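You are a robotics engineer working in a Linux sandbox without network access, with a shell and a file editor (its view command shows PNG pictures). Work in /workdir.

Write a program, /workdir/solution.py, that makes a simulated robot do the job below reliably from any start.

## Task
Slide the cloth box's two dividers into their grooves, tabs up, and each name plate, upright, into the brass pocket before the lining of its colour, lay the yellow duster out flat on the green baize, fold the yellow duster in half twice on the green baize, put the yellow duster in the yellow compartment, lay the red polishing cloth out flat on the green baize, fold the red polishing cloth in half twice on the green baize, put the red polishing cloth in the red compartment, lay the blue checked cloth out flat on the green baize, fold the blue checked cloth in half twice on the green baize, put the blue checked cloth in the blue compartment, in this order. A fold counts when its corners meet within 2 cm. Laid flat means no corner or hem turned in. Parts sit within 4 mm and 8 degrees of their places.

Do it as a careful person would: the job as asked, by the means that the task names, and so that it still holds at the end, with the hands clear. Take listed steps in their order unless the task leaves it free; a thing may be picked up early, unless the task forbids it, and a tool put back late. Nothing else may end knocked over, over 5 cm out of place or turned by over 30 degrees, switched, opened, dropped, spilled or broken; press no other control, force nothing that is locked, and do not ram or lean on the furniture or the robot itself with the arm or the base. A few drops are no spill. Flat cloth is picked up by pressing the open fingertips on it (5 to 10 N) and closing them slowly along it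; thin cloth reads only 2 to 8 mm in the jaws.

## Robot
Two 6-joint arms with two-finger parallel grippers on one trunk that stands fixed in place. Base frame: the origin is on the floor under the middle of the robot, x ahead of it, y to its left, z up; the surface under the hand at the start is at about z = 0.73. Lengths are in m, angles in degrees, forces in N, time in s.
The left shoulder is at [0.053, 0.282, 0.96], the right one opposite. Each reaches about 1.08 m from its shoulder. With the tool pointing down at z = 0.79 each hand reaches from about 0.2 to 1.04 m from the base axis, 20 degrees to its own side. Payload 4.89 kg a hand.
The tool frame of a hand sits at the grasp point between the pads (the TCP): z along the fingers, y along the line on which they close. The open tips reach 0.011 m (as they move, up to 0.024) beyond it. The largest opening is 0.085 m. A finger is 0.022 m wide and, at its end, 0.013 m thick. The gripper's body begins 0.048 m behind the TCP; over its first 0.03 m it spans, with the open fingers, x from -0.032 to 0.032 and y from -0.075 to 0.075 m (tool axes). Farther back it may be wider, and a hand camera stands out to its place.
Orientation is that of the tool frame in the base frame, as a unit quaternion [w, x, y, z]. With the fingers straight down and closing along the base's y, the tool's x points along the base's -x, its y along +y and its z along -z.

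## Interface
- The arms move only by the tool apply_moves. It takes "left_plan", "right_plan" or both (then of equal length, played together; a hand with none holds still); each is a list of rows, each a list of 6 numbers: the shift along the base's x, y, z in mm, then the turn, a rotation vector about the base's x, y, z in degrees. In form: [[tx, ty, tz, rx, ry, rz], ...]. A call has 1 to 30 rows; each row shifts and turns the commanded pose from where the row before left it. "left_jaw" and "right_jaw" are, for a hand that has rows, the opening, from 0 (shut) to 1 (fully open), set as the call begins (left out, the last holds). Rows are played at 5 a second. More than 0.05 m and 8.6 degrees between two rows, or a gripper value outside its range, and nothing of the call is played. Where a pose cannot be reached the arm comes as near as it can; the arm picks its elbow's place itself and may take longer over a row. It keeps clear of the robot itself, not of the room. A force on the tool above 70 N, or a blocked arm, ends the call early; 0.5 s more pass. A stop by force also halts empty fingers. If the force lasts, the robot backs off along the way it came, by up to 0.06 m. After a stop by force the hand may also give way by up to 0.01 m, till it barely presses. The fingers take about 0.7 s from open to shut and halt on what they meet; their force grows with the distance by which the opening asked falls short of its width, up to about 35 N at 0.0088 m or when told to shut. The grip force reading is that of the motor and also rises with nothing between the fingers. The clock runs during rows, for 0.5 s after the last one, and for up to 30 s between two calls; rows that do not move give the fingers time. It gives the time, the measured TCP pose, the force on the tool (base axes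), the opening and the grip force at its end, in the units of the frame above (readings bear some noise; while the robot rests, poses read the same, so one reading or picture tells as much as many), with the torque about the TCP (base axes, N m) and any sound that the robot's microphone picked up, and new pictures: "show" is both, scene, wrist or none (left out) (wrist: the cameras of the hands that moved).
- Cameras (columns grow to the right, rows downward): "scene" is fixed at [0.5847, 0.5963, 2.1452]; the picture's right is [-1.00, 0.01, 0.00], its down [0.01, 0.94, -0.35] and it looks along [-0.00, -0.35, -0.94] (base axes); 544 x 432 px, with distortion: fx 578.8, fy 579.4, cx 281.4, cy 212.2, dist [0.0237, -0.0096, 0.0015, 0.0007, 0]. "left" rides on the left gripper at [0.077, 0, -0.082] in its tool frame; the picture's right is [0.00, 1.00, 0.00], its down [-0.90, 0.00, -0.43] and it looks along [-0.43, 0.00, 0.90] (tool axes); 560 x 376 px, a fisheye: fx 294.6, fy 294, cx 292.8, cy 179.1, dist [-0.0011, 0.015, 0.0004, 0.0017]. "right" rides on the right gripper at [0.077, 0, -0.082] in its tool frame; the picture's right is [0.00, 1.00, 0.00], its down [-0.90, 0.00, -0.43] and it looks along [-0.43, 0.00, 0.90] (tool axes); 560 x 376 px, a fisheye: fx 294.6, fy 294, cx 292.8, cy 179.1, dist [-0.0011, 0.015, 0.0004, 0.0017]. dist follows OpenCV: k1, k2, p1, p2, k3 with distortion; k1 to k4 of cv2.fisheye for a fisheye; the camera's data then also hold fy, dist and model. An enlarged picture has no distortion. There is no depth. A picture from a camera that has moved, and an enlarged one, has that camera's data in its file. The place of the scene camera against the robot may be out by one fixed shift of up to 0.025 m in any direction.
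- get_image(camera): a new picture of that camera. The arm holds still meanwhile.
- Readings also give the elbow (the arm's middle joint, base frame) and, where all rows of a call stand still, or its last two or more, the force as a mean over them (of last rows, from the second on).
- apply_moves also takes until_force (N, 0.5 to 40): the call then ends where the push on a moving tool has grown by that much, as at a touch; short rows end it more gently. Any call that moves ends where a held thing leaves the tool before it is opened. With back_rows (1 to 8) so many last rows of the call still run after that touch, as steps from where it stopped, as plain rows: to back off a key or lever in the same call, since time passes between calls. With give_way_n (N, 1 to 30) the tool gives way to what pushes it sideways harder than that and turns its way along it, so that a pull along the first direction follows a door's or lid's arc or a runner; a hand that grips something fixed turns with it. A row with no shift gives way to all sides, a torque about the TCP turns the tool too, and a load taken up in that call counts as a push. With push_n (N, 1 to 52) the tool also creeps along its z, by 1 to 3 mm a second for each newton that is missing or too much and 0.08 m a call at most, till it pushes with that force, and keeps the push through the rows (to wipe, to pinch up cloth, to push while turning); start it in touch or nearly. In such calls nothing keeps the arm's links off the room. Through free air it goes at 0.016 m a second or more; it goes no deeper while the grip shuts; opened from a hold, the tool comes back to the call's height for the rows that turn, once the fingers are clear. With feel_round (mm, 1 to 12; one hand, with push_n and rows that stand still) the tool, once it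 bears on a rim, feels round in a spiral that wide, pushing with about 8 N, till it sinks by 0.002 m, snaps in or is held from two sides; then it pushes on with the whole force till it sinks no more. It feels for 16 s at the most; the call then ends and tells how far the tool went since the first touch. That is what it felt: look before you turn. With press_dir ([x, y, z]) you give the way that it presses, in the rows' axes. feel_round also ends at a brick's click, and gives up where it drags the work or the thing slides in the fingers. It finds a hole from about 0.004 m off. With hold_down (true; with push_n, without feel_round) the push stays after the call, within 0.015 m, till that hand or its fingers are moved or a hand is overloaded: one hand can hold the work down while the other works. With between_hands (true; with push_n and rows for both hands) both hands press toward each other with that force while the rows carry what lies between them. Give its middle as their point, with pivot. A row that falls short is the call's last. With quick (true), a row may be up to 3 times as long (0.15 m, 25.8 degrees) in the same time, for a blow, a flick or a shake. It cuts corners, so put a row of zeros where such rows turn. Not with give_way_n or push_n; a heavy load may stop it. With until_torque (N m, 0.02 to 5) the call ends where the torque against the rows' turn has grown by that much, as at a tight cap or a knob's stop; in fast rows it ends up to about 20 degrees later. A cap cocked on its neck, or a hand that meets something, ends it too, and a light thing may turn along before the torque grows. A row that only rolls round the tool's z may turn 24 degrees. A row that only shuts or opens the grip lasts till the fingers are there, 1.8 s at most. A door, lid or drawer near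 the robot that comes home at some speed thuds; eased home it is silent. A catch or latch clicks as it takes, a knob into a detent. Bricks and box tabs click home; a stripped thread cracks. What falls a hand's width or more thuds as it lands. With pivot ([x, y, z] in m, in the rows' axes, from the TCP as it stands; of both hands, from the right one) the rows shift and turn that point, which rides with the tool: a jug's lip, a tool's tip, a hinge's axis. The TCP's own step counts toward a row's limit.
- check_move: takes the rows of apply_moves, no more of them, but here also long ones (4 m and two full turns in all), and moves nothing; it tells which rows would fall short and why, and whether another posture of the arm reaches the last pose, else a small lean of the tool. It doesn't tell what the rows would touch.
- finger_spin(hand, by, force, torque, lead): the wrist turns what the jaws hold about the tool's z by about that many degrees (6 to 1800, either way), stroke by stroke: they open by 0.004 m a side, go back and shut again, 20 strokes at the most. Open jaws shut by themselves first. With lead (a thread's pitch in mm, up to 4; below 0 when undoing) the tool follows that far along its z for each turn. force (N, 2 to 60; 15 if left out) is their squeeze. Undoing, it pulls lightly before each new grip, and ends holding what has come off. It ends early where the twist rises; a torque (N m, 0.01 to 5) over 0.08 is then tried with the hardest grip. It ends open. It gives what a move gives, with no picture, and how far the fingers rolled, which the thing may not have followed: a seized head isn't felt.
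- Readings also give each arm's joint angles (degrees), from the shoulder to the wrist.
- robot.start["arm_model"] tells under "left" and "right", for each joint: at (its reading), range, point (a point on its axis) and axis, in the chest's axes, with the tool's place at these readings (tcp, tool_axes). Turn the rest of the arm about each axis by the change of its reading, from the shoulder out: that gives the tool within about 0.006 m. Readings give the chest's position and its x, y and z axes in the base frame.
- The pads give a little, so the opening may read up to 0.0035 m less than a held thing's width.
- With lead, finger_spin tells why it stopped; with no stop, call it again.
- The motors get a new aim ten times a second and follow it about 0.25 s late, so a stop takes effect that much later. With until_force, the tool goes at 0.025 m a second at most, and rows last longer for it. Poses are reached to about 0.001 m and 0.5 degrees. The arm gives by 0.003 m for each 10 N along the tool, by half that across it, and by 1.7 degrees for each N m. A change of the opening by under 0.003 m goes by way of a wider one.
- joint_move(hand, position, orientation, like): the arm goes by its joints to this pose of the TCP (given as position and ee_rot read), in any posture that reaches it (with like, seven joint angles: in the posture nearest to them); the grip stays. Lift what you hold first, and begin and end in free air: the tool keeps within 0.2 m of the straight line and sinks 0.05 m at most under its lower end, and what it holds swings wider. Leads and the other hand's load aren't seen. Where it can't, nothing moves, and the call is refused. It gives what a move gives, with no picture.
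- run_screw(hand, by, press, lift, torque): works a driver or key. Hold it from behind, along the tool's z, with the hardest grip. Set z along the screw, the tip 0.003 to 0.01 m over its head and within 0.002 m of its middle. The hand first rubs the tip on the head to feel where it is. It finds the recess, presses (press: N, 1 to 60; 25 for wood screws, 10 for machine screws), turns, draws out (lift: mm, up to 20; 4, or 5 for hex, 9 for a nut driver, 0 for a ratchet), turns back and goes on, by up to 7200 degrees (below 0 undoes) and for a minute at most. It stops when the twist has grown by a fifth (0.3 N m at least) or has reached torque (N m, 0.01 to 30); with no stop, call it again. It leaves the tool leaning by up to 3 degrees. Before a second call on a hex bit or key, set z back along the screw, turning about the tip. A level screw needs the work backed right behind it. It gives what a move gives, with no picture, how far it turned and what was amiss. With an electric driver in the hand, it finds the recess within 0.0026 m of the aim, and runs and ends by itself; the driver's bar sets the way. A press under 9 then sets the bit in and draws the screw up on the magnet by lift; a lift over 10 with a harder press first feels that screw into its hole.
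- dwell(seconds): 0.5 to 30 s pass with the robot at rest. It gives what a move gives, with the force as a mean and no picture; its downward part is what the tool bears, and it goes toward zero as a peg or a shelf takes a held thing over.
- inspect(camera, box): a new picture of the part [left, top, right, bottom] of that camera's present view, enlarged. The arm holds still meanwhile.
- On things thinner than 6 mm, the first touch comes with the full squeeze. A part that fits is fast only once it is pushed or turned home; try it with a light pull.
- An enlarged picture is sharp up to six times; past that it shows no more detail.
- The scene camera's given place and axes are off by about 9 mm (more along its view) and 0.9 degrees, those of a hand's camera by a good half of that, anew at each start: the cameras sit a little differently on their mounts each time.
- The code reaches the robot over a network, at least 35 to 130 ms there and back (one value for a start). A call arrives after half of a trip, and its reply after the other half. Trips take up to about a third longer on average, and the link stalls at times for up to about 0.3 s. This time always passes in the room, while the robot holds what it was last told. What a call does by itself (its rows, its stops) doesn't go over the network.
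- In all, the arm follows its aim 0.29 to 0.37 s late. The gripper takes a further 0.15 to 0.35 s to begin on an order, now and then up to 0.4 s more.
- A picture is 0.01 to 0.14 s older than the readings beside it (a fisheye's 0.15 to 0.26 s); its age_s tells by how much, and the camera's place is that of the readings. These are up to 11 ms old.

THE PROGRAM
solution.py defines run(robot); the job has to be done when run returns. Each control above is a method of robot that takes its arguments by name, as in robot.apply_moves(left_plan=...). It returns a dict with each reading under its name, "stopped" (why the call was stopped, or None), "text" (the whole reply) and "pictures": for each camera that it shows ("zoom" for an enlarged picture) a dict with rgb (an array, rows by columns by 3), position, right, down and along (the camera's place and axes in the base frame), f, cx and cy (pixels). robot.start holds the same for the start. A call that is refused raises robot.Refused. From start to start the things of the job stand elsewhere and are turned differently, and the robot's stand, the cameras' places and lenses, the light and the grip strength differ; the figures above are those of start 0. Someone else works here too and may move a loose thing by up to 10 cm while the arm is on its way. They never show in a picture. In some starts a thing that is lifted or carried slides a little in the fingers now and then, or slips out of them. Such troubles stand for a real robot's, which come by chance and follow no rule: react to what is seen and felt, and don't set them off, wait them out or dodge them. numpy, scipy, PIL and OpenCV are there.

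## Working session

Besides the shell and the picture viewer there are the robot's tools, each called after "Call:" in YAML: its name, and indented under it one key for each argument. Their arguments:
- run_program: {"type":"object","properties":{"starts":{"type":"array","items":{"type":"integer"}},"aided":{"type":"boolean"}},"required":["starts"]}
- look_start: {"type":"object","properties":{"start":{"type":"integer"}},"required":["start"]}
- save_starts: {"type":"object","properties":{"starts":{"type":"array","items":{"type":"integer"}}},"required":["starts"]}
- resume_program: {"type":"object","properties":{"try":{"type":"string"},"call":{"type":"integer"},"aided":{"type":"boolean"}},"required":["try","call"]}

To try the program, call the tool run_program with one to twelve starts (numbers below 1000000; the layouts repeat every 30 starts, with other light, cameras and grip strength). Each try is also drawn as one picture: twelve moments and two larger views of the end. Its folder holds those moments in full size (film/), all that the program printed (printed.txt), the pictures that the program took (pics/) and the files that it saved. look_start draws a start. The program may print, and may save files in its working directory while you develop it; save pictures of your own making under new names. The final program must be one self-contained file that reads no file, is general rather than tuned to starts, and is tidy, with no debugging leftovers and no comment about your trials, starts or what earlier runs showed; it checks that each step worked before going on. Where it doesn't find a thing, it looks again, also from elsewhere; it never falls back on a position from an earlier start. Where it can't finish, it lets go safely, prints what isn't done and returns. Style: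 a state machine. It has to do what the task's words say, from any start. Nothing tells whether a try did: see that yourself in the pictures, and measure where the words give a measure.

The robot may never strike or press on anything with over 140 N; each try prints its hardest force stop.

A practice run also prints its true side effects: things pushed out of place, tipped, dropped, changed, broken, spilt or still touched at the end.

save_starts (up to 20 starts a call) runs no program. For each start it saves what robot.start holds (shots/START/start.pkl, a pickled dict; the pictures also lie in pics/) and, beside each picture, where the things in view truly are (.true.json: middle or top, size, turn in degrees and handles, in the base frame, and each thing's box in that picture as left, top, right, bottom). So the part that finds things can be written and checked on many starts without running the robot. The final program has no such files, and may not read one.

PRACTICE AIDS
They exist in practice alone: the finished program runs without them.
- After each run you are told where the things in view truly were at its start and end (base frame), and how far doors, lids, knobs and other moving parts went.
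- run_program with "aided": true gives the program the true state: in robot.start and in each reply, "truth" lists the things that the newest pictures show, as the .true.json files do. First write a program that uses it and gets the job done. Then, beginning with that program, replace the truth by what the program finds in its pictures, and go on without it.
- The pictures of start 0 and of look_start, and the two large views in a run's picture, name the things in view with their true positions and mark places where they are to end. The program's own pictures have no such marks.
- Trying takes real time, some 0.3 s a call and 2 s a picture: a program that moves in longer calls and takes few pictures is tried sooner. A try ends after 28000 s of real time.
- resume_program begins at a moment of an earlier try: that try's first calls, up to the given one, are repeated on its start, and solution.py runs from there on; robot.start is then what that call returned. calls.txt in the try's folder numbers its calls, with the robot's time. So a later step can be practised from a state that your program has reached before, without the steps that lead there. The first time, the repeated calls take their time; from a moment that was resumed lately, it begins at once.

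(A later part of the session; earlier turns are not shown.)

```bash
cd /workdir && cat src/d_things.py
```

```text
# ---------------------------------------------------------------- the box, the blocks and the parts

COLOURS = ("yellow", "red", "blue")
LININGS = {"red": -0.176, "yellow": 0.0, "blue": 0.176}
RIM = 0.05
FLOOR = 0.006


def solid(x, y, half_x, half_y, height):
    return Pose([x, y, height / 2]), np.array([half_x, half_y, height / 2])


def ring(half_x, half_y, z, middle=(0.0, 0.0), spacing=0.02):
    """Points round a rectangle."""
    return np.vstack([np.linspace(a, b, int(np.linalg.norm(b - a) / spacing) + 1, endpoint=False)
                      for a, b in sides(rectangle(half_x, half_y, z, middle))])


def any_of(*colours):
    return lambda rgb: np.any([coloured(rgb, colour) for colour in colours], axis=0)


def none_of(*colours):
    return lambda rgb: ~any_of(*colours)(rgb)


def bounding(colour):
    """An edge test for the outline of something of one colour."""
    return lambda a, b: coloured(a, colour) & ~coloured(b, colour)


class Holder:
    """A loose thing that stands on the table and holds parts."""

    name, marks, edges, solids = "", (), (), ()

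    def __init__(self, body, table):
        self.body, self.table = body, table
        self.place = None
        self.parts = {}

    def put(self, place):
        self.place = place
        self.body.obstacles[self.name] = [(place * pose, half) for pose, half in self.solids]
        for part, seat in self.parts.items():
            self.body.obstacles[part.name] = [(place * seat * pose, half) for pose, half in part.solids]

    def give(self, part):
        del self.parts[part]
        del self.body.obstacles[part.name]

    def fit(self, views):
        """Refine its place from these views; tells whether they show it there."""
        fit = fit_edges(views, self.edges, lambda n: self.place.nudged([n[0], n[1], 0, 0, 0, n[2]]),
                        [6, 6, 3], (0.008, 0.003, 0.001))
        ways = np.array([unit(edge.b - edge.a) for edge in self.edges])
        good = (min(fit.found @ np.abs(ways[:, :2])) > 10 and fit.found.sum() > 0.3 * fit.expected.sum()
                and agreement(views, self.marks, fit.place) > 0.5)
        dbg("fit", self.name, good, fit.numbers, fit.found @ np.abs(ways[:, :2]), round(fit.found.sum() / max(fit.expected.sum(), 1), 2), round(agreement(views, self.marks, fit.place), 2), off_truth(self.name, fit.place))  #DBG
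        if good:
            self.put(fit.place)
        return good

    def spot(self, views):
        """Search the table for it in these views, trying the likeliest places in turn; tells whether it was found."""
        low, high = self.table.bounds
        own, tried = [self.name] + [part.name for part in self.parts], []

        def free(plan):
            return np.all([self.table.free(plan, 0.025, own)]
                          + [np.linalg.norm(plan.points - place.p, axis=-1) > 0.06 for place in tried], axis=0)

        while len(tried) < 3:
            place, share = search(views, self.marks, low + 0.03, high - 0.03, self.table.level, free)
            dbg("search", self.name, round(share, 2), place.p, place.yaw, off_truth(self.name, place))  #DBG
            if share < 0.5:
                break
            tried.append(place)
            self.put(place)
            if self.fit(views):
                return True
        if tried:
            self.put(tried[0])
        return False

    def locate(self, hand=None):
        """Look at it from near; if it is not there, search the table and look again."""
        for ahead in (0.0, 0.15, -0.06, None):
            if self.place:
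                views = self.table.close_views(self.place.p + 0.02 * UP, *self.viewing, hand)
                if self.fit(views):
                    return views
            if ahead is not None:
                self.spot(self.table.overview(ahead))
        raise Trouble(f"the {self.name} was not found")

    def confirm(self, hand):
        """Refine its place from where a hand stands, or else locate it anew; tells whether the hand stayed."""
        if self.fit([self.body.look(hand)]):
            return True
        self.locate(hand)
        return False


class Box(Holder):
    """The cloth box: x runs from its red to its blue end, and the pockets are on its -y side."""

    name = "cloth box"
    viewing = (0.29, 0.2)
    marks = [(any_of(colour), ring(0.064, 0.068, FLOOR, (x, 0), 0.03)) for colour, x in LININGS.items()] + [
        (any_of("pale", *COLOURS), np.vstack([ring(0.04, 0.04, FLOOR, (x, 0), 0.06) for x in LININGS.values()])),
        (any_of("mahogany"), ring(0.265, 0.0915, RIM, spacing=0.04))]
    edges = silhouette(0.269, 0.0955, 0, RIM, between("mahogany", "pale")) + [
        Edge(a, b, between("pale", colour)) for colour, x in LININGS.items()
        for a, b in sides(rectangle(0.0535, 0.0573, FLOOR, (x, 0)))]
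    solids = [solid(0, 0, 0.269, 0.0955, FLOOR)] + [
        *(solid(0, y, 0.269, 0.004, RIM) for y in (-0.0915, 0.0915)),
        *(solid(x, 0, 0.004, 0.0955, RIM) for x in (-0.265, 0.265)),
        *(solid(x, -0.1025, 0.0435, 0.007, 0.026) for x in LININGS.values())]
    grooves = [Pose.flat(x, 0, FLOOR, 90) for x in (-0.088, 0.088)]
    pockets = {colour: Pose([x, -0.1025, 0.007]) for colour, x in LININGS.items()}


class Block(Holder):
    """An oak block with slots along its x, in which parts stand at first."""

    viewing = (0.28, 0.14)

    def __init__(self, body, table, name, half, slots):
        super().__init__(body, table)
        self.name, self.slots = name, slots
        self.marks = [(any_of("oak"), ring(*np.array(half) - 0.006, 0.02)),
                      (none_of("oak"), ring(*np.array(half) + 0.01, 0.015))]
        self.edges = silhouette(*half, 0, 0.02, bounding("oak"))
        self.solids = [solid(0, 0, *half, 0.02)]


class PlateBlock(Block):
    def __init__(self, body, table):
        super().__init__(body, table, "plate block", (0.045, 0.07), [Pose([0, y, 0.004]) for y in (-0.048, 0, 0.048)])
        self.marks += [(any_of("oak", *COLOURS), np.vstack([slot(ring(0.03, 0, 0.04)) for slot in self.slots]))]

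    def stock(self, views, parts):
        """Work out in which slots these plates stand."""
        shares = {part: [part.shown(views, self.place * slot) for slot in self.slots] for part in parts}
        dbg("stock", {p.name: np.round(v, 2) for p, v in shares.items()})  #DBG
        self.parts = {part: self.slots[np.argmax(found)] for part, found in shares.items() if max(found) > 0.5}
        self.put(self.place)


class SlottedBlock(Block):
    def __init__(self, body, table):
        super().__init__(body, table, "slotted block", (0.1, 0.04), [Pose([0, y, 0.005]) for y in (-0.022, 0.022)])

    def stock(self, views, parts):
        self.parts = self.parts or dict(zip(parts, self.slots))
        self.put(self.place)


class Part:
    """A flat part; its origin is the middle of its foot, x runs along it and y through it."""

    def __init__(self, name, colour, length, thickness, heights, entry, drop, play):
        """heights are those of its ends and of its middle.

        entry is the depth of its seat, drop how much of that it may slide down by itself, and
        play how much longer the seat is.
        """
        self.name, self.colour, self.entry, self.drop, self.play = name, colour, entry, drop, play
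        self.length, self.thickness, self.height = length, thickness, heights[1]
        self.edges = silhouette(length / 2, thickness / 2 - 0.0006, 0, heights[0], between(colour, "green"))
        self.solids = [solid(0, 0, length / 2, thickness / 2, heights[0]), solid(0, 0, 0.035, thickness / 2, heights[1])]
        self.corners = np.vstack([rectangle(length / 2, thickness / 2, z) for z in (0, self.height)])
        self.top = np.array([(x, 0, self.height - z) for x in np.linspace(-0.024, 0.024, 13) for z in (0.003, 0.006, 0.009)])
        inner, outer = (ring(length / 2 + more, heights[0] / 2 + more, 0, (0, heights[0] / 2), 0.008)[:, [0, 2, 1]]
                        for more in (-0.004, 0.004))
        self.marks = [(any_of(colour), inner), (none_of(colour), outer[outer[:, 2] < heights[0]])]

    def shown(self, views, place):
        """How well the views show its top at a place."""
        return agreement(views, [(any_of(self.colour), self.top)], place)


def divider(name):
    return Part(name, "oak", 0.174, 0.006, (0.044, 0.066), RIM - FLOOR, 0.0, 0.001)


def plate(colour):
    return Part(colour + " name plate", colour, 0.07, 0.004, (0.064, 0.064), 0.019, 0.01, 0.002)


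# ---------------------------------------------------------------- fitting a part

HALF_TURN = Pose.flat(0, 0, 0, 180)
CARRY = 0.1
SHOW = 0.05
# Heights over a grasp, each with how much wider than the part the fingers are on their way down to it.
NARROWING = ((0.015, 0.028), (0.0, 0.009))

Grasp = namedtuple("Grasp", "hand tool width seat")


class Fitter:
    """Takes one part from where it stands, and slides it into its seat in the box."""

    def __init__(self, body, table, box, part):
        self.body, self.table, self.box, self.part = body, table, box, part
        self.grasp = None
        self.tool = None

    @property
    def hand(self):
        return self.grasp.hand

    def holds(self):
        """Ways to hold the part by its top, as (cost, the tool's pose in the part's frame, width), the best first."""
        part, found = self.part, []
        for yaw, lean, depth in product((0, 180, 90, -90), range(-48, 49, 6), (0.032, 0.028, 0.022)):
            width = part.length if yaw % 180 else part.thickness
            r = pointing(yaw, lean, yaw)
            if width < WIDEST - 0.01:
                tips = at(r[:2, 2] * depth * 0.4, part.height - depth)
                found.append((abs(lean) + 40 * bool(yaw % 180) - 500 * depth, tips_at(tips, r, width), width))
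        return sorted(found, key=lambda entry: entry[0])

    def has_room(self, pose, width):
        return all(self.body.room(pose.shifted(lift * UP), min(width + more, WIDEST), [self.part.name]) > 0.0025
                   for lift, more in ((0, 0), *NARROWING))

    def fits_at(self, hand, place, tool, width):
        """Whether a hand can hold the part at a place and over it, and open there."""
        pose = place * tool
        return all(self.body.reaches(hand, pose.shifted(lift * UP)) for lift in (0, CARRY)) and self.has_room(pose, width)

    def choose(self, place, seats):
        """The least awkward grasp that serves both where the part stands and in one of these seats."""
        options = []
        for hand, seat in product(HANDS, [seat * flip for seat in seats for flip in (Pose([0, 0, 0]), HALF_TURN)]):
            arm, places = self.body.arms[hand], ((self.box.place * seat).shifted(self.part.drop * UP), place)
            for cost, tool, width in self.holds():
                if len(options) and cost > min(options)[0]:
                    break
                if all(self.fits_at(hand, where, tool, width) for where in places) and self.showing(hand, tool):
                    poses = [where * tool for where in places]
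                    cost += abs(arm.yaw(poses[0]) - arm.yaw(poses[1])) / 20 + sum(
                        abs(arm.yaw(pose) - arm.heading(pose)) / 15 + 2 * hypot(*pose.p - arm.base) for pose in poses)
                    options.append((cost, len(options), Grasp(hand, tool, width, seat)))
        if not options:
            raise Trouble(f"no hand can take the {self.part.name} to its place")
        dbg("grasp", min(options)[0], min(options)[2].hand, min(options)[2].width, swing_and_twist((place * min(options)[2].tool).r), min(options)[2].tool.p)  #DBG
        return min(options)[2]

    def showing(self, hand, tool):
        """Poses of both hands in which one holds the part low over the baize, and the other sees its face."""
        other, side = OTHER[hand], SIDE[OTHER[hand]]
        twist = swing_and_twist(tool.r)[1]
        facing = side * np.sign(tool.r[:2, 2] @ toward(twist) + 1e-3)
        yaws = (0, 25, -25) if abs(tool.r[1, 1]) > 0.5 else (55 * facing, 40 * facing, -55 * facing)
        for yaw, aside in product(yaws, (0.05, -0.02, -0.09)):
            place = Pose.flat(*self.table.at(-0.02, aside * side, SHOW), yaw - twist)
            r = pointing(0, 25, -90 * side)
            eye = place([0, 0, 0.03]) + [-0.06, 0.23 * side, 0.18]
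            poses = {hand: place * tool, other: Pose(eye - r @ CAMERA, r)}
            if all(self.body.reaches(*entry) for entry in poses.items()) and self.body.clearance(poses) > 0.015:
                return poses
        return None

    def is_held(self):
        return bool(self.grasp) and self.body.loaded(self.hand) and abs(self.body.opening(self.hand) - self.grasp.width) < 0.004

    def close_on(self, pose, stages):
        """Lower the open fingers to a pose round the part, and shut them."""
        body, hand = self.body, self.hand
        for lift, more in stages:
            if not body.follow({hand: [pose.shifted(lift * UP)]}, step=0.005, jaws={hand: self.grasp.width + more}, until_force=5):
                raise Trouble(f"the hand met something on its way down to the {self.part.name}")
        body.stay([hand], 1, jaw=0)
        self.tool = self.grasp.tool
        if not self.is_held():
            raise Trouble(f"the {self.part.name} was not caught")

    def take(self, holder, seats):
        """Draw the part out of a holder, with a grasp that suits one of these seats."""
        body, slot = self.body, holder.parts[self.part]
        self.grasp = hand, tool, width, _ = self.choose(holder.place * slot, seats)
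        pose = holder.place * slot * tool
        hover, jaws = {OTHER[hand]: None, hand: pose.shifted(CARRY * UP)}, {hand: width + NARROWING[0][1]}
        self.table.send(hover, jaws, rest=2)
        stayed = holder.confirm(hand)
        dbg_shot("over")  #DBG
        if np.linalg.norm((holder.place * slot * tool).p - pose.p) > 0.007:
            raise Trouble(f"the {holder.name} has been moved")
        if not stayed:
            self.table.send(hover, jaws)
        body.travel({hand: [pose.shifted(0.045 * UP)]}, step=0.03, rest=1)
        self.close_on(pose, NARROWING)
        holder.give(self.part)
        body.shift({hand: 0.024 * UP}, step=0.008)

    def slipped(self, view, held):
        """The tool's pose, shifted and turned between its pads, with which the view shows the part best."""
        shifts = np.array(list(product(np.arange(-0.01, 0.011, 0.002), [0], np.arange(-0.02, 0.033, 0.002))))
        options = []
        for angle in range(-30, 31, 2):
            place = held.nudged([0, 0, 0, 0, angle, 0]) * self.grasp.tool.inverse()
            score = sum(test(view.colours(place(points) + shifts[:, None] @ held.r.T)).mean(axis=1)
                        for test, points in self.part.marks) - np.abs(shifts).sum(axis=1) - abs(angle) / 1000
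            options.append((score.max(), angle, shifts[np.argmax(score)]))
        _, angle, shift = max(options, key=lambda option: option[0])
        return held.nudged([*shift * 1000, 0, angle, 0])

    def gauge(self):
        """Show the part to the other hand's camera, to learn how it sits in the fingers."""
        body, hand, other = self.body, self.hand, OTHER[self.hand]
        poses, inside = self.showing(hand, self.grasp.tool), self.grasp.tool.inverse()
        self.table.send({other: None})
        body.travel({hand: [self.table.raised(body.pose(hand), 0.18), poses[hand].shifted((CARRY - SHOW + 0.02) * UP), poses[hand]]}, step=0.04)
        self.table.send({other: poses[other]}, jaws={other: WIDEST}, rest=2)
        held = body.pose(hand)
        view = body.zoom(other, (held * inside)(self.part.corners), 0.035)
        rough = self.slipped(view, held)
        fit = fit_edges([view], self.part.edges, lambda n: rough.nudged([n[0], 0, n[1], 0, n[2], 0]) * inside,
                        [5, 5, 5], (0.005, 0.0015))
        dbg("gauge", (held.inverse() * rough).p, (held.inverse() * fit.place * self.grasp.tool).p, turn_between(held.r, (fit.place * self.grasp.tool).r), fit.found[fit.expected > 0], fit.expected[fit.expected > 0], off_truth(self.part.name, fit.place))  #DBG
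        dbg_shot("gauge")  #DBG
        if fit.found.sum() < 0.3 * fit.expected.sum():
            raise Trouble(f"the {self.part.name} was not made out in the hand")
        self.tool = fit.place.inverse() * held

    def sits_well(self):
        """Whether the part is still about where it was grasped."""
        now, first = self.tool, self.grasp.tool
        return np.linalg.norm(now.p - first.p) < 0.008 and np.linalg.norm(turn_between(now.r, first.r)) < 4

    def stand_on_baize(self):
        """Lower the part upright until its foot is on the baize, and loosen the fingers; gives its place."""
        body, hand = self.body, self.hand
        shown = self.showing(hand, self.grasp.tool)[hand] * self.grasp.tool.inverse()
        place = shown.shifted(-SHOW * UP)
        self.table.send({OTHER[hand]: None})
        body.travel({hand: [shown * self.tool]}, step=0.03)
        body.follow({hand: [(place * self.tool).shifted(-0.004 * UP)]}, step=0.004, until_force=3)
        body.stay([hand], 1, jaw=self.grasp.width + 0.004)
        return place

    def regrip(self):
        self.close_on(self.stand_on_baize() * self.grasp.tool, NARROWING[1:])
        self.body.shift({self.hand: SHOW * UP}, step=0.02)

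    def over_seat(self, lift):
        return (self.box.place * self.grasp.seat).shifted(lift * UP).nudged(_S.get("six", np.zeros(6)))  #DBG
        return (self.box.place * self.grasp.seat).shifted(lift * UP)

    def lift(self):
        """How high the part's foot is over its seat."""
        return (self.body.pose(self.hand) * self.tool.inverse()).p[2] - self.over_seat(0).p[2]

    def approach(self):
        """Carry the part over its seat, and make sure that the box is still there."""
        body, hand = self.body, self.hand
        self.table.send({OTHER[hand]: None})
        hover = self.over_seat(CARRY) * self.tool
        body.travel({hand: [Pose(at(body.pose(hand).p, hover.p[2]), body.pose(hand).r), hover]}, step=0.04, rest=2)
        if not self.box.confirm(hand):
            self.table.send({hand: self.over_seat(CARRY) * self.tool})
        dbg_shot("hover")  #DBG

    def lower_to(self, place, force=5.0):
        """Bring the part down to a place; tells whether it met nothing on the way."""
        return self.body.follow({self.hand: [place * self.tool]}, step=0.005, until_force=force)

    def hook_in(self):
        """Put the part's nearer end in first, feel for the seat's end with it, and level it there; tells whether that worked."""
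        body, hand, part = self.body, self.hand, self.part
        way = np.array([np.sign(self.over_seat(0).inverse()(body.arms[hand].base)[0]), 0, 0])
        end = way * part.length / 2 + 0.005 * UP

        def tilted(lift, gap, rise):
            pitch = cross(UP, way) * degrees(rise / part.length)
            return self.over_seat(part.entry + lift) * Pose(way * (part.length / 2 - gap), turn(pitch)) * Pose(-end)

        body.travel({hand: [tilted(0.035, 0.004, 0.013) * self.tool]}, step=0.02, rest=1)
        if not self.lower_to(tilted(0, 0.004, 0.013), 3):
            return False
        if body.shift({hand: 0.011 * self.over_seat(0).r @ way}, step=0.0006, until_force=2.5):
            return False
        body.stay([hand], 2)
        touch = self.over_seat(0).inverse()((body.pose(hand) * self.tool.inverse())(end))
        dbg("wall", (touch - end) @ way, touch[1:], body.force(hand))  #DBG
        self.tool = self.tool.shifted(way * ((touch - end) @ way - 0.35 * part.play))
        return body.follow({hand: [tilted(0, 0, 0) * self.tool]}, swing=2.0, until_force=6)

    def insert(self):
        """Lower the part into its seat; tells whether it went in."""
        body, hand, part = self.body, self.hand, self.part
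        lowest = next((lift for lift in np.arange(-0.003, part.drop, 0.001)
                       if self.has_room(self.over_seat(lift) * self.tool, self.grasp.width)), part.drop)
        hooked = self.hook_in()
        if hooked:
            self.lower_to(self.over_seat(lowest), 8)
        dbg("inserted", part.name, hooked, lowest, self.lift(), (body.pose(hand) * self.tool.inverse()).p - self.over_seat(0).p)  #DBG
        return hooked and self.is_held() and self.lift() < 0.012

    def press_home(self):
        """Let go of the part, and press on its top; gives how much too high that is."""
        body, hand = self.body, self.hand
        body.stay([hand], 1, jaw=self.grasp.width + NARROWING[1][1])
        top = tips_at(self.over_seat(0)([0, 0, self.part.height]), body.pose(hand).r, 0)
        top = top.shifted(at(top.r[:, 0], 0) * np.clip(top.r[2, 0] * 0.04, -0.008, 0.008))
        body.shift({hand: 0.05 * UP}, step=0.025)
        body.travel({hand: [top.shifted(0.03 * UP)]}, jaws={hand: 0}, rest=2)
        body.shift({hand: -0.036 * UP}, step=0.004, until_force=6)
        height = body.pose(hand).p[2] - top.p[2]
        dbg("pressed", self.part.name, height, body.force(hand))  #DBG
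        body.shift({hand: 0.04 * UP})
        return height
```

```bash
cd /workdir && cat src/e_outline.py src/f_pair.py
```

```text
# ---------------------------------------------------------------- a cloth's outline

Corner = namedtuple("Corner", "tip legs angle blunt")


class Outline:
    """The outline of the cloth of one colour on the table, counter-clockwise."""

    def __init__(self, views, colour, plan, allowed=None):
        seen = np.array([view.sees(plan.points) for view in views])
        colours = np.array([view.colours(plan.points) for view in views])
        cloth = np.array([morph(coloured(c, colour), cv2.MORPH_CLOSE, 7 if colour == "blue" else 3) for c in colours])
        mask = np.all(cloth | ~seen, axis=0) & seen.any(axis=0)
        if allowed is not None:
            mask &= allowed
        self.plan = plan
        self.mask = biggest_patch(morph(mask, cv2.MORPH_OPEN, 3))
        self.picture = (colours * seen[..., None]).sum(0) / np.maximum(seen.sum(0), 1)[..., None]  #DBG
        contours, _ = cv2.findContours(self.mask.astype(np.uint8), cv2.RETR_EXTERNAL, cv2.CHAIN_APPROX_NONE)
        if not contours:
            raise Trouble(f"nothing {colour} was seen where it was looked for")
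        self.points = plan.place(contours[0][:, 0])
        x, y = self.points.T
        area = np.sum(x * np.roll(y, -1) - y * np.roll(x, -1)) / 2
        self.points, self.area = self.points[::1 if area > 0 else -1], abs(area)
        self.mask = plan.region(self.points)
        rows, columns = np.nonzero(self.mask)
        self.middle = plan.place([columns.mean(), rows.mean()])
        unseen = ~seen.any(axis=0)
        unseen[[0, -1]] = unseen[:, [0, -1]] = True
        self.cut_off = np.sum(morph(unseen, cv2.MORPH_DILATE, 5) & self.mask) * plan.cell > 0.03
        self.corners = self.find_corners() if self.area > 0.002 else []

    def covers(self, points):
        return sample(self.mask.astype(np.float32), self.plan.pixel(points)) > 0.5

    def gap(self, point):
        return np.linalg.norm(self.points - point, axis=1).min()

    def leg(self, index, sense):
        """The straight stretch that leaves the outline's point: a point of it, its way and its length."""
        run = np.roll(self.points, -index, axis=0)
        run = np.vstack([run[:1], run[:0:-1]]) if sense < 0 else run
        first = int(0.008 / self.plan.cell)
        last = first + 4
        while last < len(run) // 2:
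            chord = run[last] - run[first]
            if np.abs((run[first:last] - run[first]) @ across(unit(chord))).max() > 0.002 + 0.02 * np.linalg.norm(chord):
                break
            last += 2
        part = run[first:min(last - 3, first + int(0.07 / self.plan.cell))]
        way = np.linalg.svd(part - part.mean(0))[2][0]
        return part.mean(0), way * np.sign(way @ (run[last] - run[0])), np.linalg.norm(run[last - 2] - run[0])

    def find_corners(self):
        """The outline's convex bends, each with the two straight legs that meet in it."""
        arm = int(0.02 / self.plan.cell)
        before = self.points - np.roll(self.points, arm, axis=0)
        after = np.roll(self.points, -arm, axis=0) - self.points
        bend = np.degrees(np.arctan2(before[:, 0] * after[:, 1] - before[:, 1] * after[:, 0], np.sum(before * after, 1)))
        corners = []
        while bend.max() > 40:
            index = int(np.argmax(bend))
            bend[np.arange(index - arm, index + arm + 1) % len(bend)] = 0
            (p, u, a), (q, v, b) = self.leg(index, 1), self.leg(index, -1)
            angle = np.degrees(np.arccos(np.clip(u @ v, -1, 1)))
            tip = p + u * ((q - p) @ across(v)) / (u @ across(v)) if 50 < angle < 130 else self.points[index]
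            corners.append(Corner(tip, ((u, a), (v, b)), angle, self.gap(tip)))
        return corners

    def frame(self):
        """The corners of the smallest rectangle round it: near right, far right, far left, near left."""
        box = cv2.boxPoints(cv2.minAreaRect((self.points * 1000).astype(np.float32))).astype(float) / 1000
        return np.array(sorted(box, key=lambda p: heading(p - box.mean(0))))

    def corner_near(self, point, within=0.035):
        near = [corner for corner in self.corners if np.linalg.norm(corner.tip - point) < within]
        return min(near, key=lambda corner: np.linalg.norm(corner.tip - point), default=None)

    def quadrilateral(self):
        """Its four outermost points, in the order of frame."""
        frame = self.frame()
        return np.array([self.points[np.argmax(self.points @ unit(p - frame.mean(0)))] for p in frame])

    def ends(self):
        """The middles of its two short sides, if it is oblong."""
        a, b, c, _ = frame = self.frame()
        return self.edge_middles(unit(max(b - a, c - b, key=np.linalg.norm)), frame.mean(0))

    def edge_middles(self, way, middle):
        """Where a line through middle enters and leaves it, moved sideways to the middle of those edges."""
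        found = []
        for out in (-way, way):
            along, aside = (self.points - middle) @ out, (self.points - middle) @ across(way)
            depth = np.median(along[(along > 0) & (np.abs(aside) < 0.02)])
            band = aside[(along > depth - 0.045) & (along < depth - 0.02)]
            found.append(middle + out * depth + across(way) * (np.percentile(band, 15) + np.percentile(band, 85)) / 2)
        return found

    def straying(self, polygon):
        """How far the outline gets from a polygon."""
        contour = (polygon * 1000).astype(np.float32)
        return max(abs(cv2.pointPolygonTest(contour, tuple(p), True)) for p in self.points[::3] * 1000) / 1000
# ---------------------------------------------------------------- both hands on a cloth

LEANS = sorted(product(range(-30, 50, 10), repeat=2), key=lambda leans: leans[0] ** 2 + leans[1] ** 2)
LOOSE = 0.018
PINCH = 0.044


class Stand(namedtuple("Stand", "x y height angle span tilt", defaults=[0.0])):
    """A place of the two hands side by side, their fingers closing across the line between them.

    x, y is the middle between the fingertips, height their height over the table, angle the
    heading from the right to the left, and tilt how far the fingers point to the pair's front.
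    """

    @staticmethod
    def on(left, right, height=0.0):
        return Stand(*(left + right)[:2] / 2, height, 90 + wrap(heading(left - right) - 90),
                     np.linalg.norm((left - right)[:2]))

    @property
    def middle(self):
        return np.array([self.x, self.y])

    @property
    def front(self):
        return toward(self.angle - 90)

    def point(self, hand):
        return self.middle + toward(self.angle) * SIDE[hand] * self.span / 2

    def moved(self, by=(0.0, 0.0), **changes):
        return self._replace(x=self.x + by[0], y=self.y + by[1], **changes)

    def toward(self, other, share):
        return Stand(*(np.array(self) + share * (np.array(other) - self)))


class Pair:
    """The two hands working together on the table."""

    def __init__(self, body, table):
        self.body, self.table = body, table
        self.leans = None

    def present(self):
        left, right = (self.body.pose(hand)([0, 0, tip_reach(0)]) for hand in HANDS)
        return Stand.on(left, right, (left[2] + right[2]) / 2 - self.table.level)

    def hand_at(self, hand, stand, lean, opening):
        """A hand's pose at a stand, leaning so far outward; off the table it tilts as need be."""
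        inward = stand.angle - (180 if hand == "left" else 0)
        point = at(stand.point(hand), self.table.level + stand.height)
        for more in (0,) if stand.height < 0.002 else (0, 12, -12, 24, -24, 36, -36):
            r = turn(at(-toward(stand.angle), 0) * (stand.tilt + more)) @ pointing(inward, lean, inward)
            pose = tips_at(point, r, opening)
            if self.body.reaches(hand, pose) and (stand.height > 0.1 or self.body.room(pose, opening) > 0.004):
                return pose
        return None

    def unbroken(self, hand, poses):
        """Whether the wrist can go from each of these poses to the next without turning the long way round."""
        return np.all(np.abs(np.diff([self.body.arms[hand].yaw(pose) for pose in poses])) < 150)

    def plan(self, stands, openings, leans=None):
        """The least leans with which both hands can take these stands, and their poses there; or None."""
        known = {}

        def path(hand, lean):
            if (hand, lean) not in known:
                poses = list(takewhile(bool, (self.hand_at(hand, s, lean, w) for s, w in zip(stands, openings))))
                known[hand, lean] = poses if len(poses) == len(stands) and self.unbroken(hand, poses) else None
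            return known[hand, lean]

        for left, right in ([leans] if leans else []) + LEANS:
            if path("left", left) and path("right", right):
                paths = {"left": path("left", left), "right": path("right", right)}
                if all(self.body.clearance(dict(zip(HANDS, poses))) > 0.003 for poses in zip(*paths.values())):
                    return (left, right), paths
        return None

    def route(self, stands, opening=0.0, start=None, leans=None):
        """The leans and paths that take the hands from start through these stands, or None."""
        marks = []
        for last, stand in zip([start or self.present(), *stands], stands):
            count = int(abs(stand.angle - last.angle) // 30) + 1
            marks += [last.toward(stand, (k + 1) / count) for k in range(count)]
        planned = self.plan(marks, [opening] * len(marks), leans)
        if planned:
            return planned
        paths = {hand: [] for hand in HANDS}
        for mark in marks:
            planned = self.plan([mark], [opening], leans if mark.height < 0.07 else None)
            if planned is None:
                return None
            for hand in HANDS:
                paths[hand] += planned[1][hand]
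        return (planned[0], paths) if all(self.unbroken(hand, paths[hand]) for hand in HANDS) else None

    def prepare(self, stand, onward):
        """Choose leans for a pinch at a stand; tells whether the hands can get there and go on from it."""
        planned = abs(stand.angle - 90) < 125 and self.plan([stand, stand], [PINCH, 0])
        route = planned and self.route([stand.moved(height=0.09), stand, *onward], leans=planned[0])
        if route and self.body.passable(route[1]):
            self.leans = planned[0]
            return True
        return False

    def move(self, stands, opening=0.0, brisk=False, **how):
        """Go through stands, keeping the present leans where that can be done."""
        route = self.route(stands, opening, leans=self.leans)
        if route is None:
            raise Trouble("the two hands cannot go that way together")
        self.leans, paths = route
        (self.body.hurry if brisk else self.body.travel)(paths, **how)

    def to_lookout(self):
        """Bring the empty hands over the baize, each camera over its half."""
        here, there = self.present(), Stand(*self.table.middle, 0.27, 90, 0.19)
        wide = {hand: WIDEST for hand in HANDS}
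        route = here.span < 0.4 and self.route([here.moved(height=max(here.height, 0.11)), there])
        if route and self.body.passable(route[1]):
            self.body.hurry(route[1], jaws=wide, rest=2)
        else:
            self.table.send({hand: path[0] for hand, path in self.plan([there], [0])[1].items()}, jaws=wide, rest=2)
        self.leans = None

    def pinch(self, stand, inward=None):
        """Pinch at a stand. Given the way into the cloth, the inner fingers pin it and the outer ones scoop."""
        leans = self.leans
        self.move([stand.moved(height=0.09)], PINCH, brisk=True, jaws={hand: PINCH for hand in HANDS}, rest=1)
        self.leans = leans
        self.move([stand.moved(height=0.02), stand.moved(height=0.0005)], PINCH, step=0.025)
        if inward is None:
            self.body.pinch(HANDS)
        else:
            self.body.press(HANDS)
            self.body.sweep({hand: -inward for hand in HANDS}, PINCH, 0)
        if not all(self.body.loaded(hand) for hand in HANDS):
            raise Trouble("the cloth was not caught by both hands")

    def stretch(self):
        """Draw the hands apart until the cloth is taut; gives the span at which it is barely so."""
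        if self.body.shift({hand: [0, 0.1 * SIDE[hand], 0] for hand in HANDS}, step=0.005, until_force=2):
            raise Trouble("the cloth did not come taut between the hands")
        return self.present().span - 0.006

    def let_go(self, stand, way):
        """Ease the fingers open, and draw them off so that what they held falls that way."""
        self.body.stay(HANDS, 1, jaw=LOOSE)
        offs = [stand.moved(way * far, height=stand.height + 0.025) for far in (0.03, 0.02, 0.01, 0.0)]
        self.move([next((off for off in offs if self.plan([off], [LOOSE])), offs[-1])], LOOSE, step=0.013)

    def iron(self, stand, way):
        """Pin the cloth with the rear fingers just behind a stand, and stroke the front ones out over its hem."""
        start = stand.moved(-0.014 * way, tilt=0.0)
        self.move([start.moved(height=0.035)], jaws={hand: 0 for hand in HANDS}, rest=1)
        self.move([start.moved(height=0.0005)], step=0.015)
        self.body.press(HANDS)
        self.body.sweep({hand: way for hand in HANDS}, 0, 0.034)
        self.body.shift({hand: 0.04 * UP for hand in HANDS})


# ---------------------------------------------------------------- one hand on a cloth

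BITE = 0.032


class Single:
    """One hand working on the table, its fingers closing along a given way."""

    def __init__(self, body, table, hand, way, quarter):
        """quarter is the hand's yaw counted from the way: 90 or -90."""
        self.body, self.table, self.hand = body, table, hand
        self.way, self.quarter = way, quarter

    def tips(self, point, height, lean=0.0, opening=0.0):
        """The pose with the fingertips over a point, pointing along the way by lean; None if it cannot be taken."""
        for roll in (0, 10, -10, 20, -20, 30, -30):
            r = turn(at(self.way, 0) * roll) @ pointing(heading(self.way) + self.quarter, lean, heading(self.way))
            pose = tips_at(at(point, self.table.level + height), r, opening)
            if self.body.reaches(self.hand, pose) and self.body.room(pose, opening) > 0.003:
                return pose
        return None

    def awkwardness(self, poses):
        """How far the poses lean and turn the wrist; infinite if they cannot be taken one after the other."""
        if not all(poses):
            return np.inf
        arm = self.body.arms[self.hand]
        yaws = np.array([arm.yaw(pose) - arm.heading(pose) for pose in poses])
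        if np.any(np.abs(np.diff(yaws)) > 170):
            return np.inf
        return np.mean([abs(pose.r[2, 0]) for pose in poses]) * 200 + np.abs(yaws).max() / 10

    def over_edge(self, edge):
        """The poses that bring the open fingers down on an edge that the way leads into."""
        return [self.tips(edge + self.way * (BITE - PINCH / 2), height, 3, PINCH) for height in (0.1, 0.025, 0.001)]

    def scoop(self, edge):
        """Pin the cloth with the inner finger, and scoop all layers of its edge up against it with the outer one."""
        body, hand = self.body, self.hand
        above, *down = self.over_edge(edge)
        self.table.send({OTHER[hand]: None, hand: above}, jaws={hand: PINCH}, rest=1)
        body.travel({hand: down}, step=0.025)
        body.press([hand])
        body.sweep({hand: -self.way}, PINCH, 0)
        if not body.loaded(hand):
            raise Trouble("the cloth's edge was not caught")

    def let_go(self, way):
        self.body.stay([self.hand], 1, jaw=0.022)
        self.body.shift({self.hand: at(way * 0.033, 0.022)}, step=0.013)

    def stroke(self, point):
        """Pin the cloth at a point with one finger, and stroke along the way with the other."""
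        body, hand = self.body, self.hand
        above, down = (self.tips(point, height) for height in (0.035, 0.001))
        if above and down:
            body.travel({hand: [above]}, jaws={hand: 0}, rest=1)
            body.travel({hand: [down]}, step=0.015)
            body.press([hand])
            body.sweep({hand: self.way}, 0, 0.048)
            body.shift({hand: 0.04 * UP})
```

```bash
cd /workdir && cat src/g_cloth.py exp/common.py exp/cm.py exp/e17.py exp/e19.py build.py
```

```text
# ---------------------------------------------------------------- a cloth

SIDE_LENGTH = 0.272
HEM_INSET = 0.008
END_INSET = 0.016
HEM_BEYOND_TIPS = 0.031

Hold = namedtuple("Hold", "kind a b inward")


def squareness(corner):
    """How much a bend of the outline looks like one of the cloth's own corners, from 0 to 1."""
    shortest = min(length for _, length in corner.legs)
    return float(np.exp(-((corner.angle - 92) / 20) ** 2 - (corner.blunt / 0.015) ** 2) * min(1, shortest / 0.05))


def on_hem(kind, a, b, inward):
    """The hold of a hem by its two ends."""
    way = unit(b - a)
    inward = across(way) * np.sign(across(way) @ inward)
    return Hold(kind, a + END_INSET * way + HEM_INSET * inward, b - END_INSET * way + HEM_INSET * inward, inward)


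def holds(outline, rng):
    """Ways to take hold of a cloth that is not yet flat, each with how promising it is."""
    for p, q in combinations(outline.corners, 2):
        way, length = unit(q.tip - p.tip), np.linalg.norm(q.tip - p.tip)
        (u, _), (p_in, _) = sorted(p.legs, key=lambda leg: -leg[0] @ way)
        (v, _), (q_in, _) = sorted(q.legs, key=lambda leg: leg[0] @ way)
        straight = min(u @ way, -v @ way) > np.cos(np.radians(18)) and p_in @ q_in > 0
        score = min(squareness(p), squareness(q)) * np.exp(-((length - SIDE_LENGTH + 0.004) / 0.018) ** 2)
        if straight and score > 0.15:
            hold = on_hem("hem", p.tip, q.tip, p_in + q_in)
            yield 3 + score + 0.3 * hold.inward[0] + rng.uniform(0, 0.15), hold
    for p, q in sides(outline.quadrilateral()) if outline.area > 0.045 else ():
        ends = [outline.corner_near(point, 0.02) for point in (p, q)]
        score = sum(squareness(end) for end in ends if end) / 2 + rng.uniform(0, 0.3)
        if 0.21 < np.linalg.norm(q - p) < 0.3:
            yield 1.3 + score, on_hem("side", p, q, outline.middle - p)
    for corner in outline.corners:
        for (u, run), (v, other) in (corner.legs, corner.legs[::-1]):
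            if run > 0.12 and squareness(corner) > 0.1:
                score = squareness(corner) * rng.uniform(0.3, 0.6) + 6 * min(run, 0.22) + 4 * min(other, 0.15) - 0.6
                yield score, on_hem("leg", corner.tip, corner.tip + u * min(run, rng.uniform(0.2, 0.25)), v)
    for angle in rng.uniform(0, 180, 6):
        reach = outline.points @ toward(angle)
        a, b = (p + 0.018 * unit(outline.middle - p) for p in outline.points[[np.argmin(reach), np.argmax(reach)]])
        yield 0.65 + np.linalg.norm(a - b), Hold("span", a, b, None)


class Cloth:
    """One cloth, and the moves that lay it out and fold it."""

    def __init__(self, colour, body, table):
        self.colour, self.body, self.table = colour, body, table
        self.pair = Pair(body, table)
        self.rng = np.random.default_rng(0)
        self.tried = []
        self.missed = False

    def outline(self, views, low, high, height=0.002):
        plan = Plan(low, high, self.table.level + height, 0.001)
        return Outline(views, self.colour, plan, self.table.free(plan))

    def look(self, height=0.002):
        """The cloth's outline on the baize, from both hands."""
        self.pair.to_lookout()
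        middle = self.table.middle
        return self.outline([self.body.look(hand) for hand in HANDS], middle - (0.2, 0.25), middle + (0.2, 0.25), height)

    def ends(self, outline):
        """Places to pinch a heap at, as (point, way into it); those farthest from its middle tend to come first."""
        picks = {int(np.argmax(outline.points @ toward(angle))) for angle in range(0, 360, 20)}
        ends = sorted(outline.points[list(picks)],
                      key=lambda p: -np.linalg.norm(p - outline.middle) * self.rng.uniform(0.85, 1.15))
        return [(p + 0.022 * unit(outline.middle - p), unit(outline.middle - p)) for p in ends] + [
            (outline.middle, toward(angle)) for angle in (0, 90)]

    def catch(self, outline):
        """Pinch a heap by an end with one hand; gives the hand."""
        body, table = self.body, self.table
        for point, inward in self.ends(outline):
            options = []
            for hand, quarter in product(HANDS, (90, -90)):
                single = Single(body, table, hand, inward, quarter)
                poses = [single.tips(point, height, 2, PINCH) for height in (0.1, 0.018, 0.0)]
                options.append((single.awkwardness(poses) - 60 * SIDE[hand] * (point[1] - table.middle[1] / 2), hand, poses))
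            cost, hand, poses = min(options, key=lambda option: option[0])
            if cost == np.inf:
                continue
            dbg_outline("heap", outline, [point])  #DBG
            table.send({OTHER[hand]: None, hand: poses[0]}, jaws={hand: PINCH})
            body.travel({hand: poses[1:2]}, step=0.03)
            body.shift({hand: -0.025 * UP}, step=0.005, until_force=4)
            body.press([hand])
            body.sweep({hand: -inward}, PINCH, 0)
            body.shift({hand: 0.06 * UP})
            if not body.loaded(hand):
                raise Trouble("the heap was not caught")
            return hand
        raise Trouble("there is no room to take hold of the heap")

    def trail(self, hand):
        """Let the cloth hang from one hand, and trail it across the baize."""
        body, table, side = self.body, self.table, SIDE[hand]
        here = body.pose(hand)
        marks = [table.at(-0.02, 0.19 * side, 0.39), table.at(-0.02, 0.17 * side, 0.3),
                 table.at(-0.02, -0.08 * side, 0.07), table.at(-0.02, -0.15 * side, 0.04)]
        path = [body.stance(hand, at(here.p, table.level + 0.39), body.arms[hand].yaw(here))]
        body.travel({hand: path + [body.stance(hand, mark) for mark in marks]})
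        body.stay([hand], 1, jaw=0.02)
        body.shift({hand: [0, -0.03 * side, 0]})
        body.shift({hand: 0.08 * UP})

    def hanging(self, stand):
        slack = max(stand.span - 0.02, 0.09)
        return [stand.moved(height=0.06, span=slack), stand.moved(height=0.2, span=slack),
                Stand(self.table.middle[0] - 0.11, self.table.middle[1], 0.29, 90, slack)]

    def spread(self, outline):
        """Make one attempt to lay the cloth flat, by the most promising hold that the hands can take."""
        def promise(entry):
            score, hold = entry
            return score - (0.8 if outline.area < 0.06 else 0.1) * self.tried[-3:].count(hold.kind) ** 2 / 2

        for _, hold in sorted(holds(outline, self.rng), key=promise, reverse=True) if outline.area > 0.016 else ():
            for stand in sorted((Stand.on(hold.a, hold.b), Stand.on(hold.b, hold.a)), key=lambda s: abs(s.angle - 90)):
                if self.missed and hold.inward is not None:
                    stand = stand._replace(tilt=3 * np.sign(hold.inward @ stand.front))
                if self.pair.prepare(stand, self.hanging(stand)):
                    dbg_outline(self.colour, outline, [hold.a, hold.b], hold.kind)  #DBG
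                    dbg("hold", hold.kind, np.array(stand), self.missed)  #DBG
                    self.tried.append(hold.kind)
                    return self.lay(hold, stand)
        self.tried.append("heap")
        return self.trail(self.catch(outline))

    def lay(self, hold, stand):
        """Pinch at a stand, let the cloth hang taut between the hands, and trail it down on the baize."""
        pair, (x, y) = self.pair, self.table.middle
        scooping, self.missed = self.missed, True
        pair.pinch(stand, hold.inward if scooping else None)
        *lift, hang = self.hanging(stand)
        pair.move(lift, step=0.05)
        self.missed = False
        pair.leans = None
        pair.move([hang], step=0.05)
        span = pair.stretch()
        dbg("taut", stand.span, span)  #DBG
        whole_hem = hold.kind in ("hem", "side", "leg") and 0.21 < span < 0.26
        end = Stand(x + (0.106 if whole_hem else 0.09), y, 0.01, 90, span)
        while not pair.plan([end, end.moved((0.03, 0), height=0.035)], [LOOSE] * 2, pair.leans) and end.x > x:
            end = end.moved((-0.004, 0))
        back = self.table.near - 0.02 if whole_hem else x - 0.155
        pair.move([end._replace(x=back, height=0.28), end._replace(x=back, height=0.235),
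                   end.moved((-0.065, 0), height=0.04), end], step=0.04)
        pair.let_go(end, toward(0))
        if whole_hem:
            pair.iron(end, toward(0))

    def fold_once(self, corners, first):
        """Take a hem by its ends, and turn it over onto the opposite one."""
        pair = self.pair
        near_right, far_right, far_left, near_left = corners
        hems = [(far_left, far_right), (near_left, near_right)][::first]
        for hem, opposite in (hems, hems[::-1]):
            hold = on_hem("hem", *hem, opposite[0] - hem[0])
            goal = on_hem("hem", *opposite, -hold.inward)
            stand, way = Stand.on(hold.a, hold.b), -goal.inward
            end = Stand.on(goal.a, goal.b).moved(-way * (HEM_BEYOND_TIPS - HEM_INSET), height=0.01, span=stand.span)
            arc = [stand.toward(end, share).moved(height=height)
                   for share, height in ((0.2, 0.04), (0.47, 0.085), (0.72, 0.07), (0.93, 0.025))] + [end]
            if pair.prepare(stand, arc):
                dbg("fold one", way, np.array(stand), np.array(end), pair.leans)  #DBG
                pair.pinch(stand)
                pair.move(arc, step=0.025, rest=1)
                pair.let_go(end, way)
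                spy("released1")  #DBG
                return pair.iron(end, way)
        raise Trouble("the first fold is out of the hands' reach")

    def fold_twice(self, strip, lean):
        """Take one end of the strip by its middle, and turn it over onto the other end."""
        ends = strip.ends()
        options = []
        for (near, far), hand, quarter, more in product((ends, ends[::-1]), HANDS, (90, -90), (0, 15, 35)):
            single = Single(self.body, self.table, hand, unit(far - near), quarter)
            start, end = near + single.way * BITE, far - single.way * BITE
            tip = min(lean + more, 0)
            arc = [single.tips(start + share * (end - start), height, tip * part) for share, height, part in (
                (0.07, 0.03, 0), (0.26, 0.07, 0), (0.5, 0.085, 0.5), (0.79, 0.06, 1), (0.96, 0.02, 1), (1, 0.006, 1))]
            cost = single.awkwardness(single.over_edge(near) + arc) + more - 3 * SIDE[hand] * single.way[1]
            options.append((cost, single, near, end, arc, tip))
        cost, single, near, end, arc, tip = min(options, key=lambda option: option[0])
        if cost == np.inf:
            raise Trouble("the second fold is out of the hands' reach")
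        dbg("fold two", single.hand, single.way, single.quarter, tip, cost)  #DBG
        single.scoop(near)
        self.body.travel({single.hand: arc}, step=0.025, rest=1)
        spy("held2", single.hand)  #DBG
        single.let_go(single.way)
        spy("released2", single.hand)  #DBG
        single.stroke(end - 0.018 * single.way)
        return single, end
import pickle, os
def setup(robot):
    if 'arm_model' not in robot.start or 'left_position' not in robot.start:
        st=pickle.load(open(f'/workdir/shots/{start_number()}/start.pkl','rb'))
        r=robot.apply_moves(left_plan=[[0]*6])
        r['arm_model']=st['arm_model']; r['chest position']=st['chest position']; robot.start=r
    body=Body(robot); table=Table(body)
    f=f'/workdir/dev/cal/s{start_number()}.pkl'
    if os.path.exists(f):
        m,g,table.middle,table.level,table.near=pickle.load(open(f,'rb')); body.mounts.update(m); body.gains.update(g); body.wall=table.near+TABLE_DEPTH-0.01
    else:
        table.survey(); dbg_save(f,(body.mounts,body.gains,table.middle,table.level,table.near))
    return body,table
def truth_of(colour):
    for t in _S.get('truth') or []:
        if t['name'].startswith(colour) and ('cloth' in t['name'] or 'duster' in t['name']): return t
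def corners_of(colour):
    t=truth_of(colour); return None if t is None else np.array(t['corners'])
def true_obstacles(body,table):
    from lay import truth
    T=truth(start_number()%30); c=np.array(T['yellow compartment']['top']); box=Pose.flat(c[0],c[1],table.level,T['cloth box']['yaw'])
    B=lambda P,x,y,hx,hy,h:(P*Pose([x,y,0]),np.array([hx,hy,h]))
    O=body.obstacles
    O['box']=[B(box,0,0,0.269,0.0955,0.05)]+[B(box,x,-0.1,0.0435,0.0095,0.026) for x in (-0.176,0,0.176)]+[B(box,x,-0.0965,0.035,0.008,0.07) for x in (-0.176,0,0.176)]
    for k in ('slotted block','plate block'):
        if k in T:
            t=T[k]; O[k]=[B(Pose.flat(*t['centre'][:2],table.level,t['yaw']),0,0,t['size'][0]/2,t['size'][1]/2,0.07)]
    return box,T
def find(cloth):
    body,table,colour=cloth.body,cloth.table,cloth.colour
    h='right' if colour=='blue' else 'left'
    c=table.at(*{'yellow':(-0.04,0.36),'red':(0.23,0.36),'blue':(0,-0.28)}[colour]); views=[]
    for k,d in enumerate((0.07,-0.07)):
        table.send({OTHER[h]:None,h:body.viewpoint(h,c,0.36,0,14).shifted([0,d,0])},rest=2,jaws={h:WIDEST}); views.append(body.look(h))
    plan=Plan(c[:2]-0.18,c[:2]+0.18,table.level+0.008,0.001)
    ok=table.free(plan)
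    if colour=='yellow': ok&=plan.points[...,0]<table.middle[0]+0.13
    return Outline(views,colour,plan,ok)
def state(o,colour,name):
    q=o.quadrilateral(); sd=np.array([np.linalg.norm(a-b) for a,b in sides(q)]); cs=[o.corner_near(p,0.02) for p in q]; C=corners_of(colour)
    dbg(name,colour,'area',round(o.area,4),'sides',sd,'stray',round(o.straying(q),4),[c and (round(c.angle),round(c.blunt*1000)) for c in cs],None if C is None else C.tolist())
    return q,sd,cs
def flat(o,colour):
    q,sd,cs=state(o,colour,'state')
    return sd.min()>0.258 and o.straying(q)<0.012 and o.area>0.0705
def recover(cloth):
    body,table,pair=cloth.body,cloth.table,cloth.pair
    held=[h for h in HANDS if 0.0006<body.opening(h)<0.012 and body.pose(h).p[2]>table.level+0.08]
    free=[h for h in HANDS if h not in held[:1]]
    body.stay(free,1,jaw=0.03); body.shift({h:0.07*UP for h in free})
    if held:
        table.send({free[0]:None}); cloth.trail(held[0])
def fetch(cloth):
    for n in range(4):
        try: cloth.trail(cloth.catch(find(cloth))); return
        except Trouble as e: dbg('trouble',e); recover(cloth)
def flatten(cloth,tries=12,o=None):
    colour=cloth.colour; cloth.tried=[]
    for n in range(tries):
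        try:
            o=o or cloth.look()
            if flat(o,colour):
                dbg_outline(colour,o,[],'flat'); dbg('FLAT after',n,cloth.tried); return o
            cloth.spread(o)
        except Trouble as e:
            dbg('trouble',e)
            try: recover(cloth)
            except Trouble as e: dbg('trouble in recovery',e)
        o=None
    raise Trouble('not flat')
def zoom_view(body,h,pts):
    pose=body.pose(h); v=View(h,body.robot.start['pictures'][h]); p0=Pose(body.robot.start[h+'_position'],pointing()); v.pose=pose*(p0.inverse()*v.given)
    px=v.project(pts); lo=np.clip(px.min(0)-8,0,[558,374]); hi=np.clip(px.max(0)+8,lo+2,[559,375])
    return body.look(h,[*lo,*hi])
def report(cloth,name,o=None):
    C=corners_of(cloth.colour); 
    if C is None: dbg('RES',name,None); return
    d=[round(float(np.linalg.norm(a-b))*1000) for a,b in combinations(C,2)]
    dbg('RES',name,sorted(d),np.round((C-cloth.table.at(0,0))*1000).astype(int).tolist())
def snap(cloth,name):
    body,table=cloth.body,cloth.table; o=cloth.look(0.004); state(o,cloth.colour,name); report(cloth,name); C=corners_of(cloth.colour)
    f=o.frame(); vs=[zoom_view(body,h,np.array([at(p+0.012*unit(p-f.mean(0)),table.level) for p in f])) for h in HANDS]
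    half=np.array([0.085,0.155 if name=='strip' else 0.085]); plan=Plan(f.mean(0)-half,f.mean(0)+half,table.level+0.004,0.0006); ims=[]
    for v in vs:
        im=np.ascontiguousarray(v.colours(plan.points))
        for c in C if C is not None else (): cv2.circle(im,tuple(int(x) for x in plan.pixel(c)),2,(255,0,255),-1)
        ims.append(im)
    n=ims[0].shape[1]//2
    dbg_image(name,(np.hstack([ims[1][:,:n],ims[0][:,n:]]) if name=='strip' else ims[int(f.mean(0)[1]<table.middle[1])])[::-1,::-1])
    return o
def run(robot):
    body,table=setup(robot); box,T=true_obstacles(body,table); S=start_number(); I=[0,1,2,3,4,5,6,7,8,9,19,26].index(S)
    cloth=Cloth(('yellow','red','blue')[I%3],body,table); cloth.rng=np.random.default_rng(S*3+500)
    def watcher(name,h):
        v=body.look(h); report(cloth,name)
        if name=='held2': dbg_image(name,v.rgb[60:330,120:470])
    _S['spy']=watcher
    fetch(cloth); o=None
    for k in range(4):
        if body.readings['t']>400: break
        try:
            o=flatten(cloth,12,o)
            cloth.fold_once(o.quadrilateral(),(1,-1)[(I+k)%2]); o=snap(cloth,'strip')
            single,end=cloth.fold_twice(o,(-35,0)[(I//2+k)%2]); o=snap(cloth,'packet')
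            above=single.tips(end,0.1); table.send({OTHER[single.hand]:None,single.hand:above})
            for s in (1,-1): single.stroke(end-0.018*single.way+0.04*s*across(single.way))
            o=snap(cloth,'packet3')
        except Trouble as e:
            dbg('FAILED',e); o=None; recover(cloth)
def run(robot):
    body,table=setup(robot); S=start_number()
    box,sb,pb=Box(body,table),SlottedBlock(body,table),PlateBlock(body,table)
    views=table.overview()
    for th in (box,sb,pb): th.spot(views)
    box.locate()
    D=[divider('divider 1'),divider('divider 2')]; P=[plate(c) for c in COLOURS]
    for k,part in enumerate(D+P):
        b,left=(sb,D[k:]) if k<2 else (pb,P[k-2:])
        try:
            b.stock(b.locate(),left); dbg_shot('block')
            f=Fitter(body,table,box,part)
            f.take(b,[box.grooves[k]] if k<2 else [box.pockets[part.colour]])
            for n in range(3):
                if n or f.grasp.width>0.01:
                    f.gauge()
                    if not f.sits_well(): f.regrip(); f.gauge()
                f.approach()
                if f.insert():
                    h=f.press_home(); dbg('SEATED',part.name,n,h); box.parts[part]=f.grasp.seat; box.put(box.place); break
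                dbg_image('blocked',body.look(f.hand).rgb)
                body.shift({f.hand:0.04*UP},step=0.01)
            else:
                dbg('FAILED to seat'); f.gauge(); f.stand_on_baize(); body.stay([f.hand],1,jaw=0.085); body.shift({f.hand:0.08*UP})
        except (Trouble,KeyError) as e:
            dbg('TROUBLE',part.name,e); dbg_image('trouble',body.look('scene').rgb)
            body.stay(HANDS,1,jaw=0.085); body.shift({h:0.05*UP for h in HANDS})
    for v in box.locate(): dbg_image('end',v.rgb)
    dbg('END',_S['T'])
#!/usr/bin/env python3
"""build.py [experiment.py ...] : development build;  build.py final : the clean file"""
import sys,glob,re
args=sys.argv[1:]
parts=[open(f).read().rstrip('\n')+'\n' for f in sorted(glob.glob('/workdir/src/*.py'))]
src='\n\n'.join(parts)
hook="import sys; sys.path.insert(0, '/workdir/dev'); from dbg import *; from dbg import _S\n"
open('/workdir/dev/lib.py','w').write(hook+src)
if args==['final']:
    src=''.join(l for l in src.splitlines(True) if not l.rstrip().endswith('#DBG'))
    assert 'dbg' not in src.lower()
else:
    src=hook+src+''.join('\n\n'+open(a).read() for a in (['/workdir/exp/common.py']+args if args else []))
open('/workdir/solution.py','w').write(src)
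compile(src,'solution.py','exec')
```

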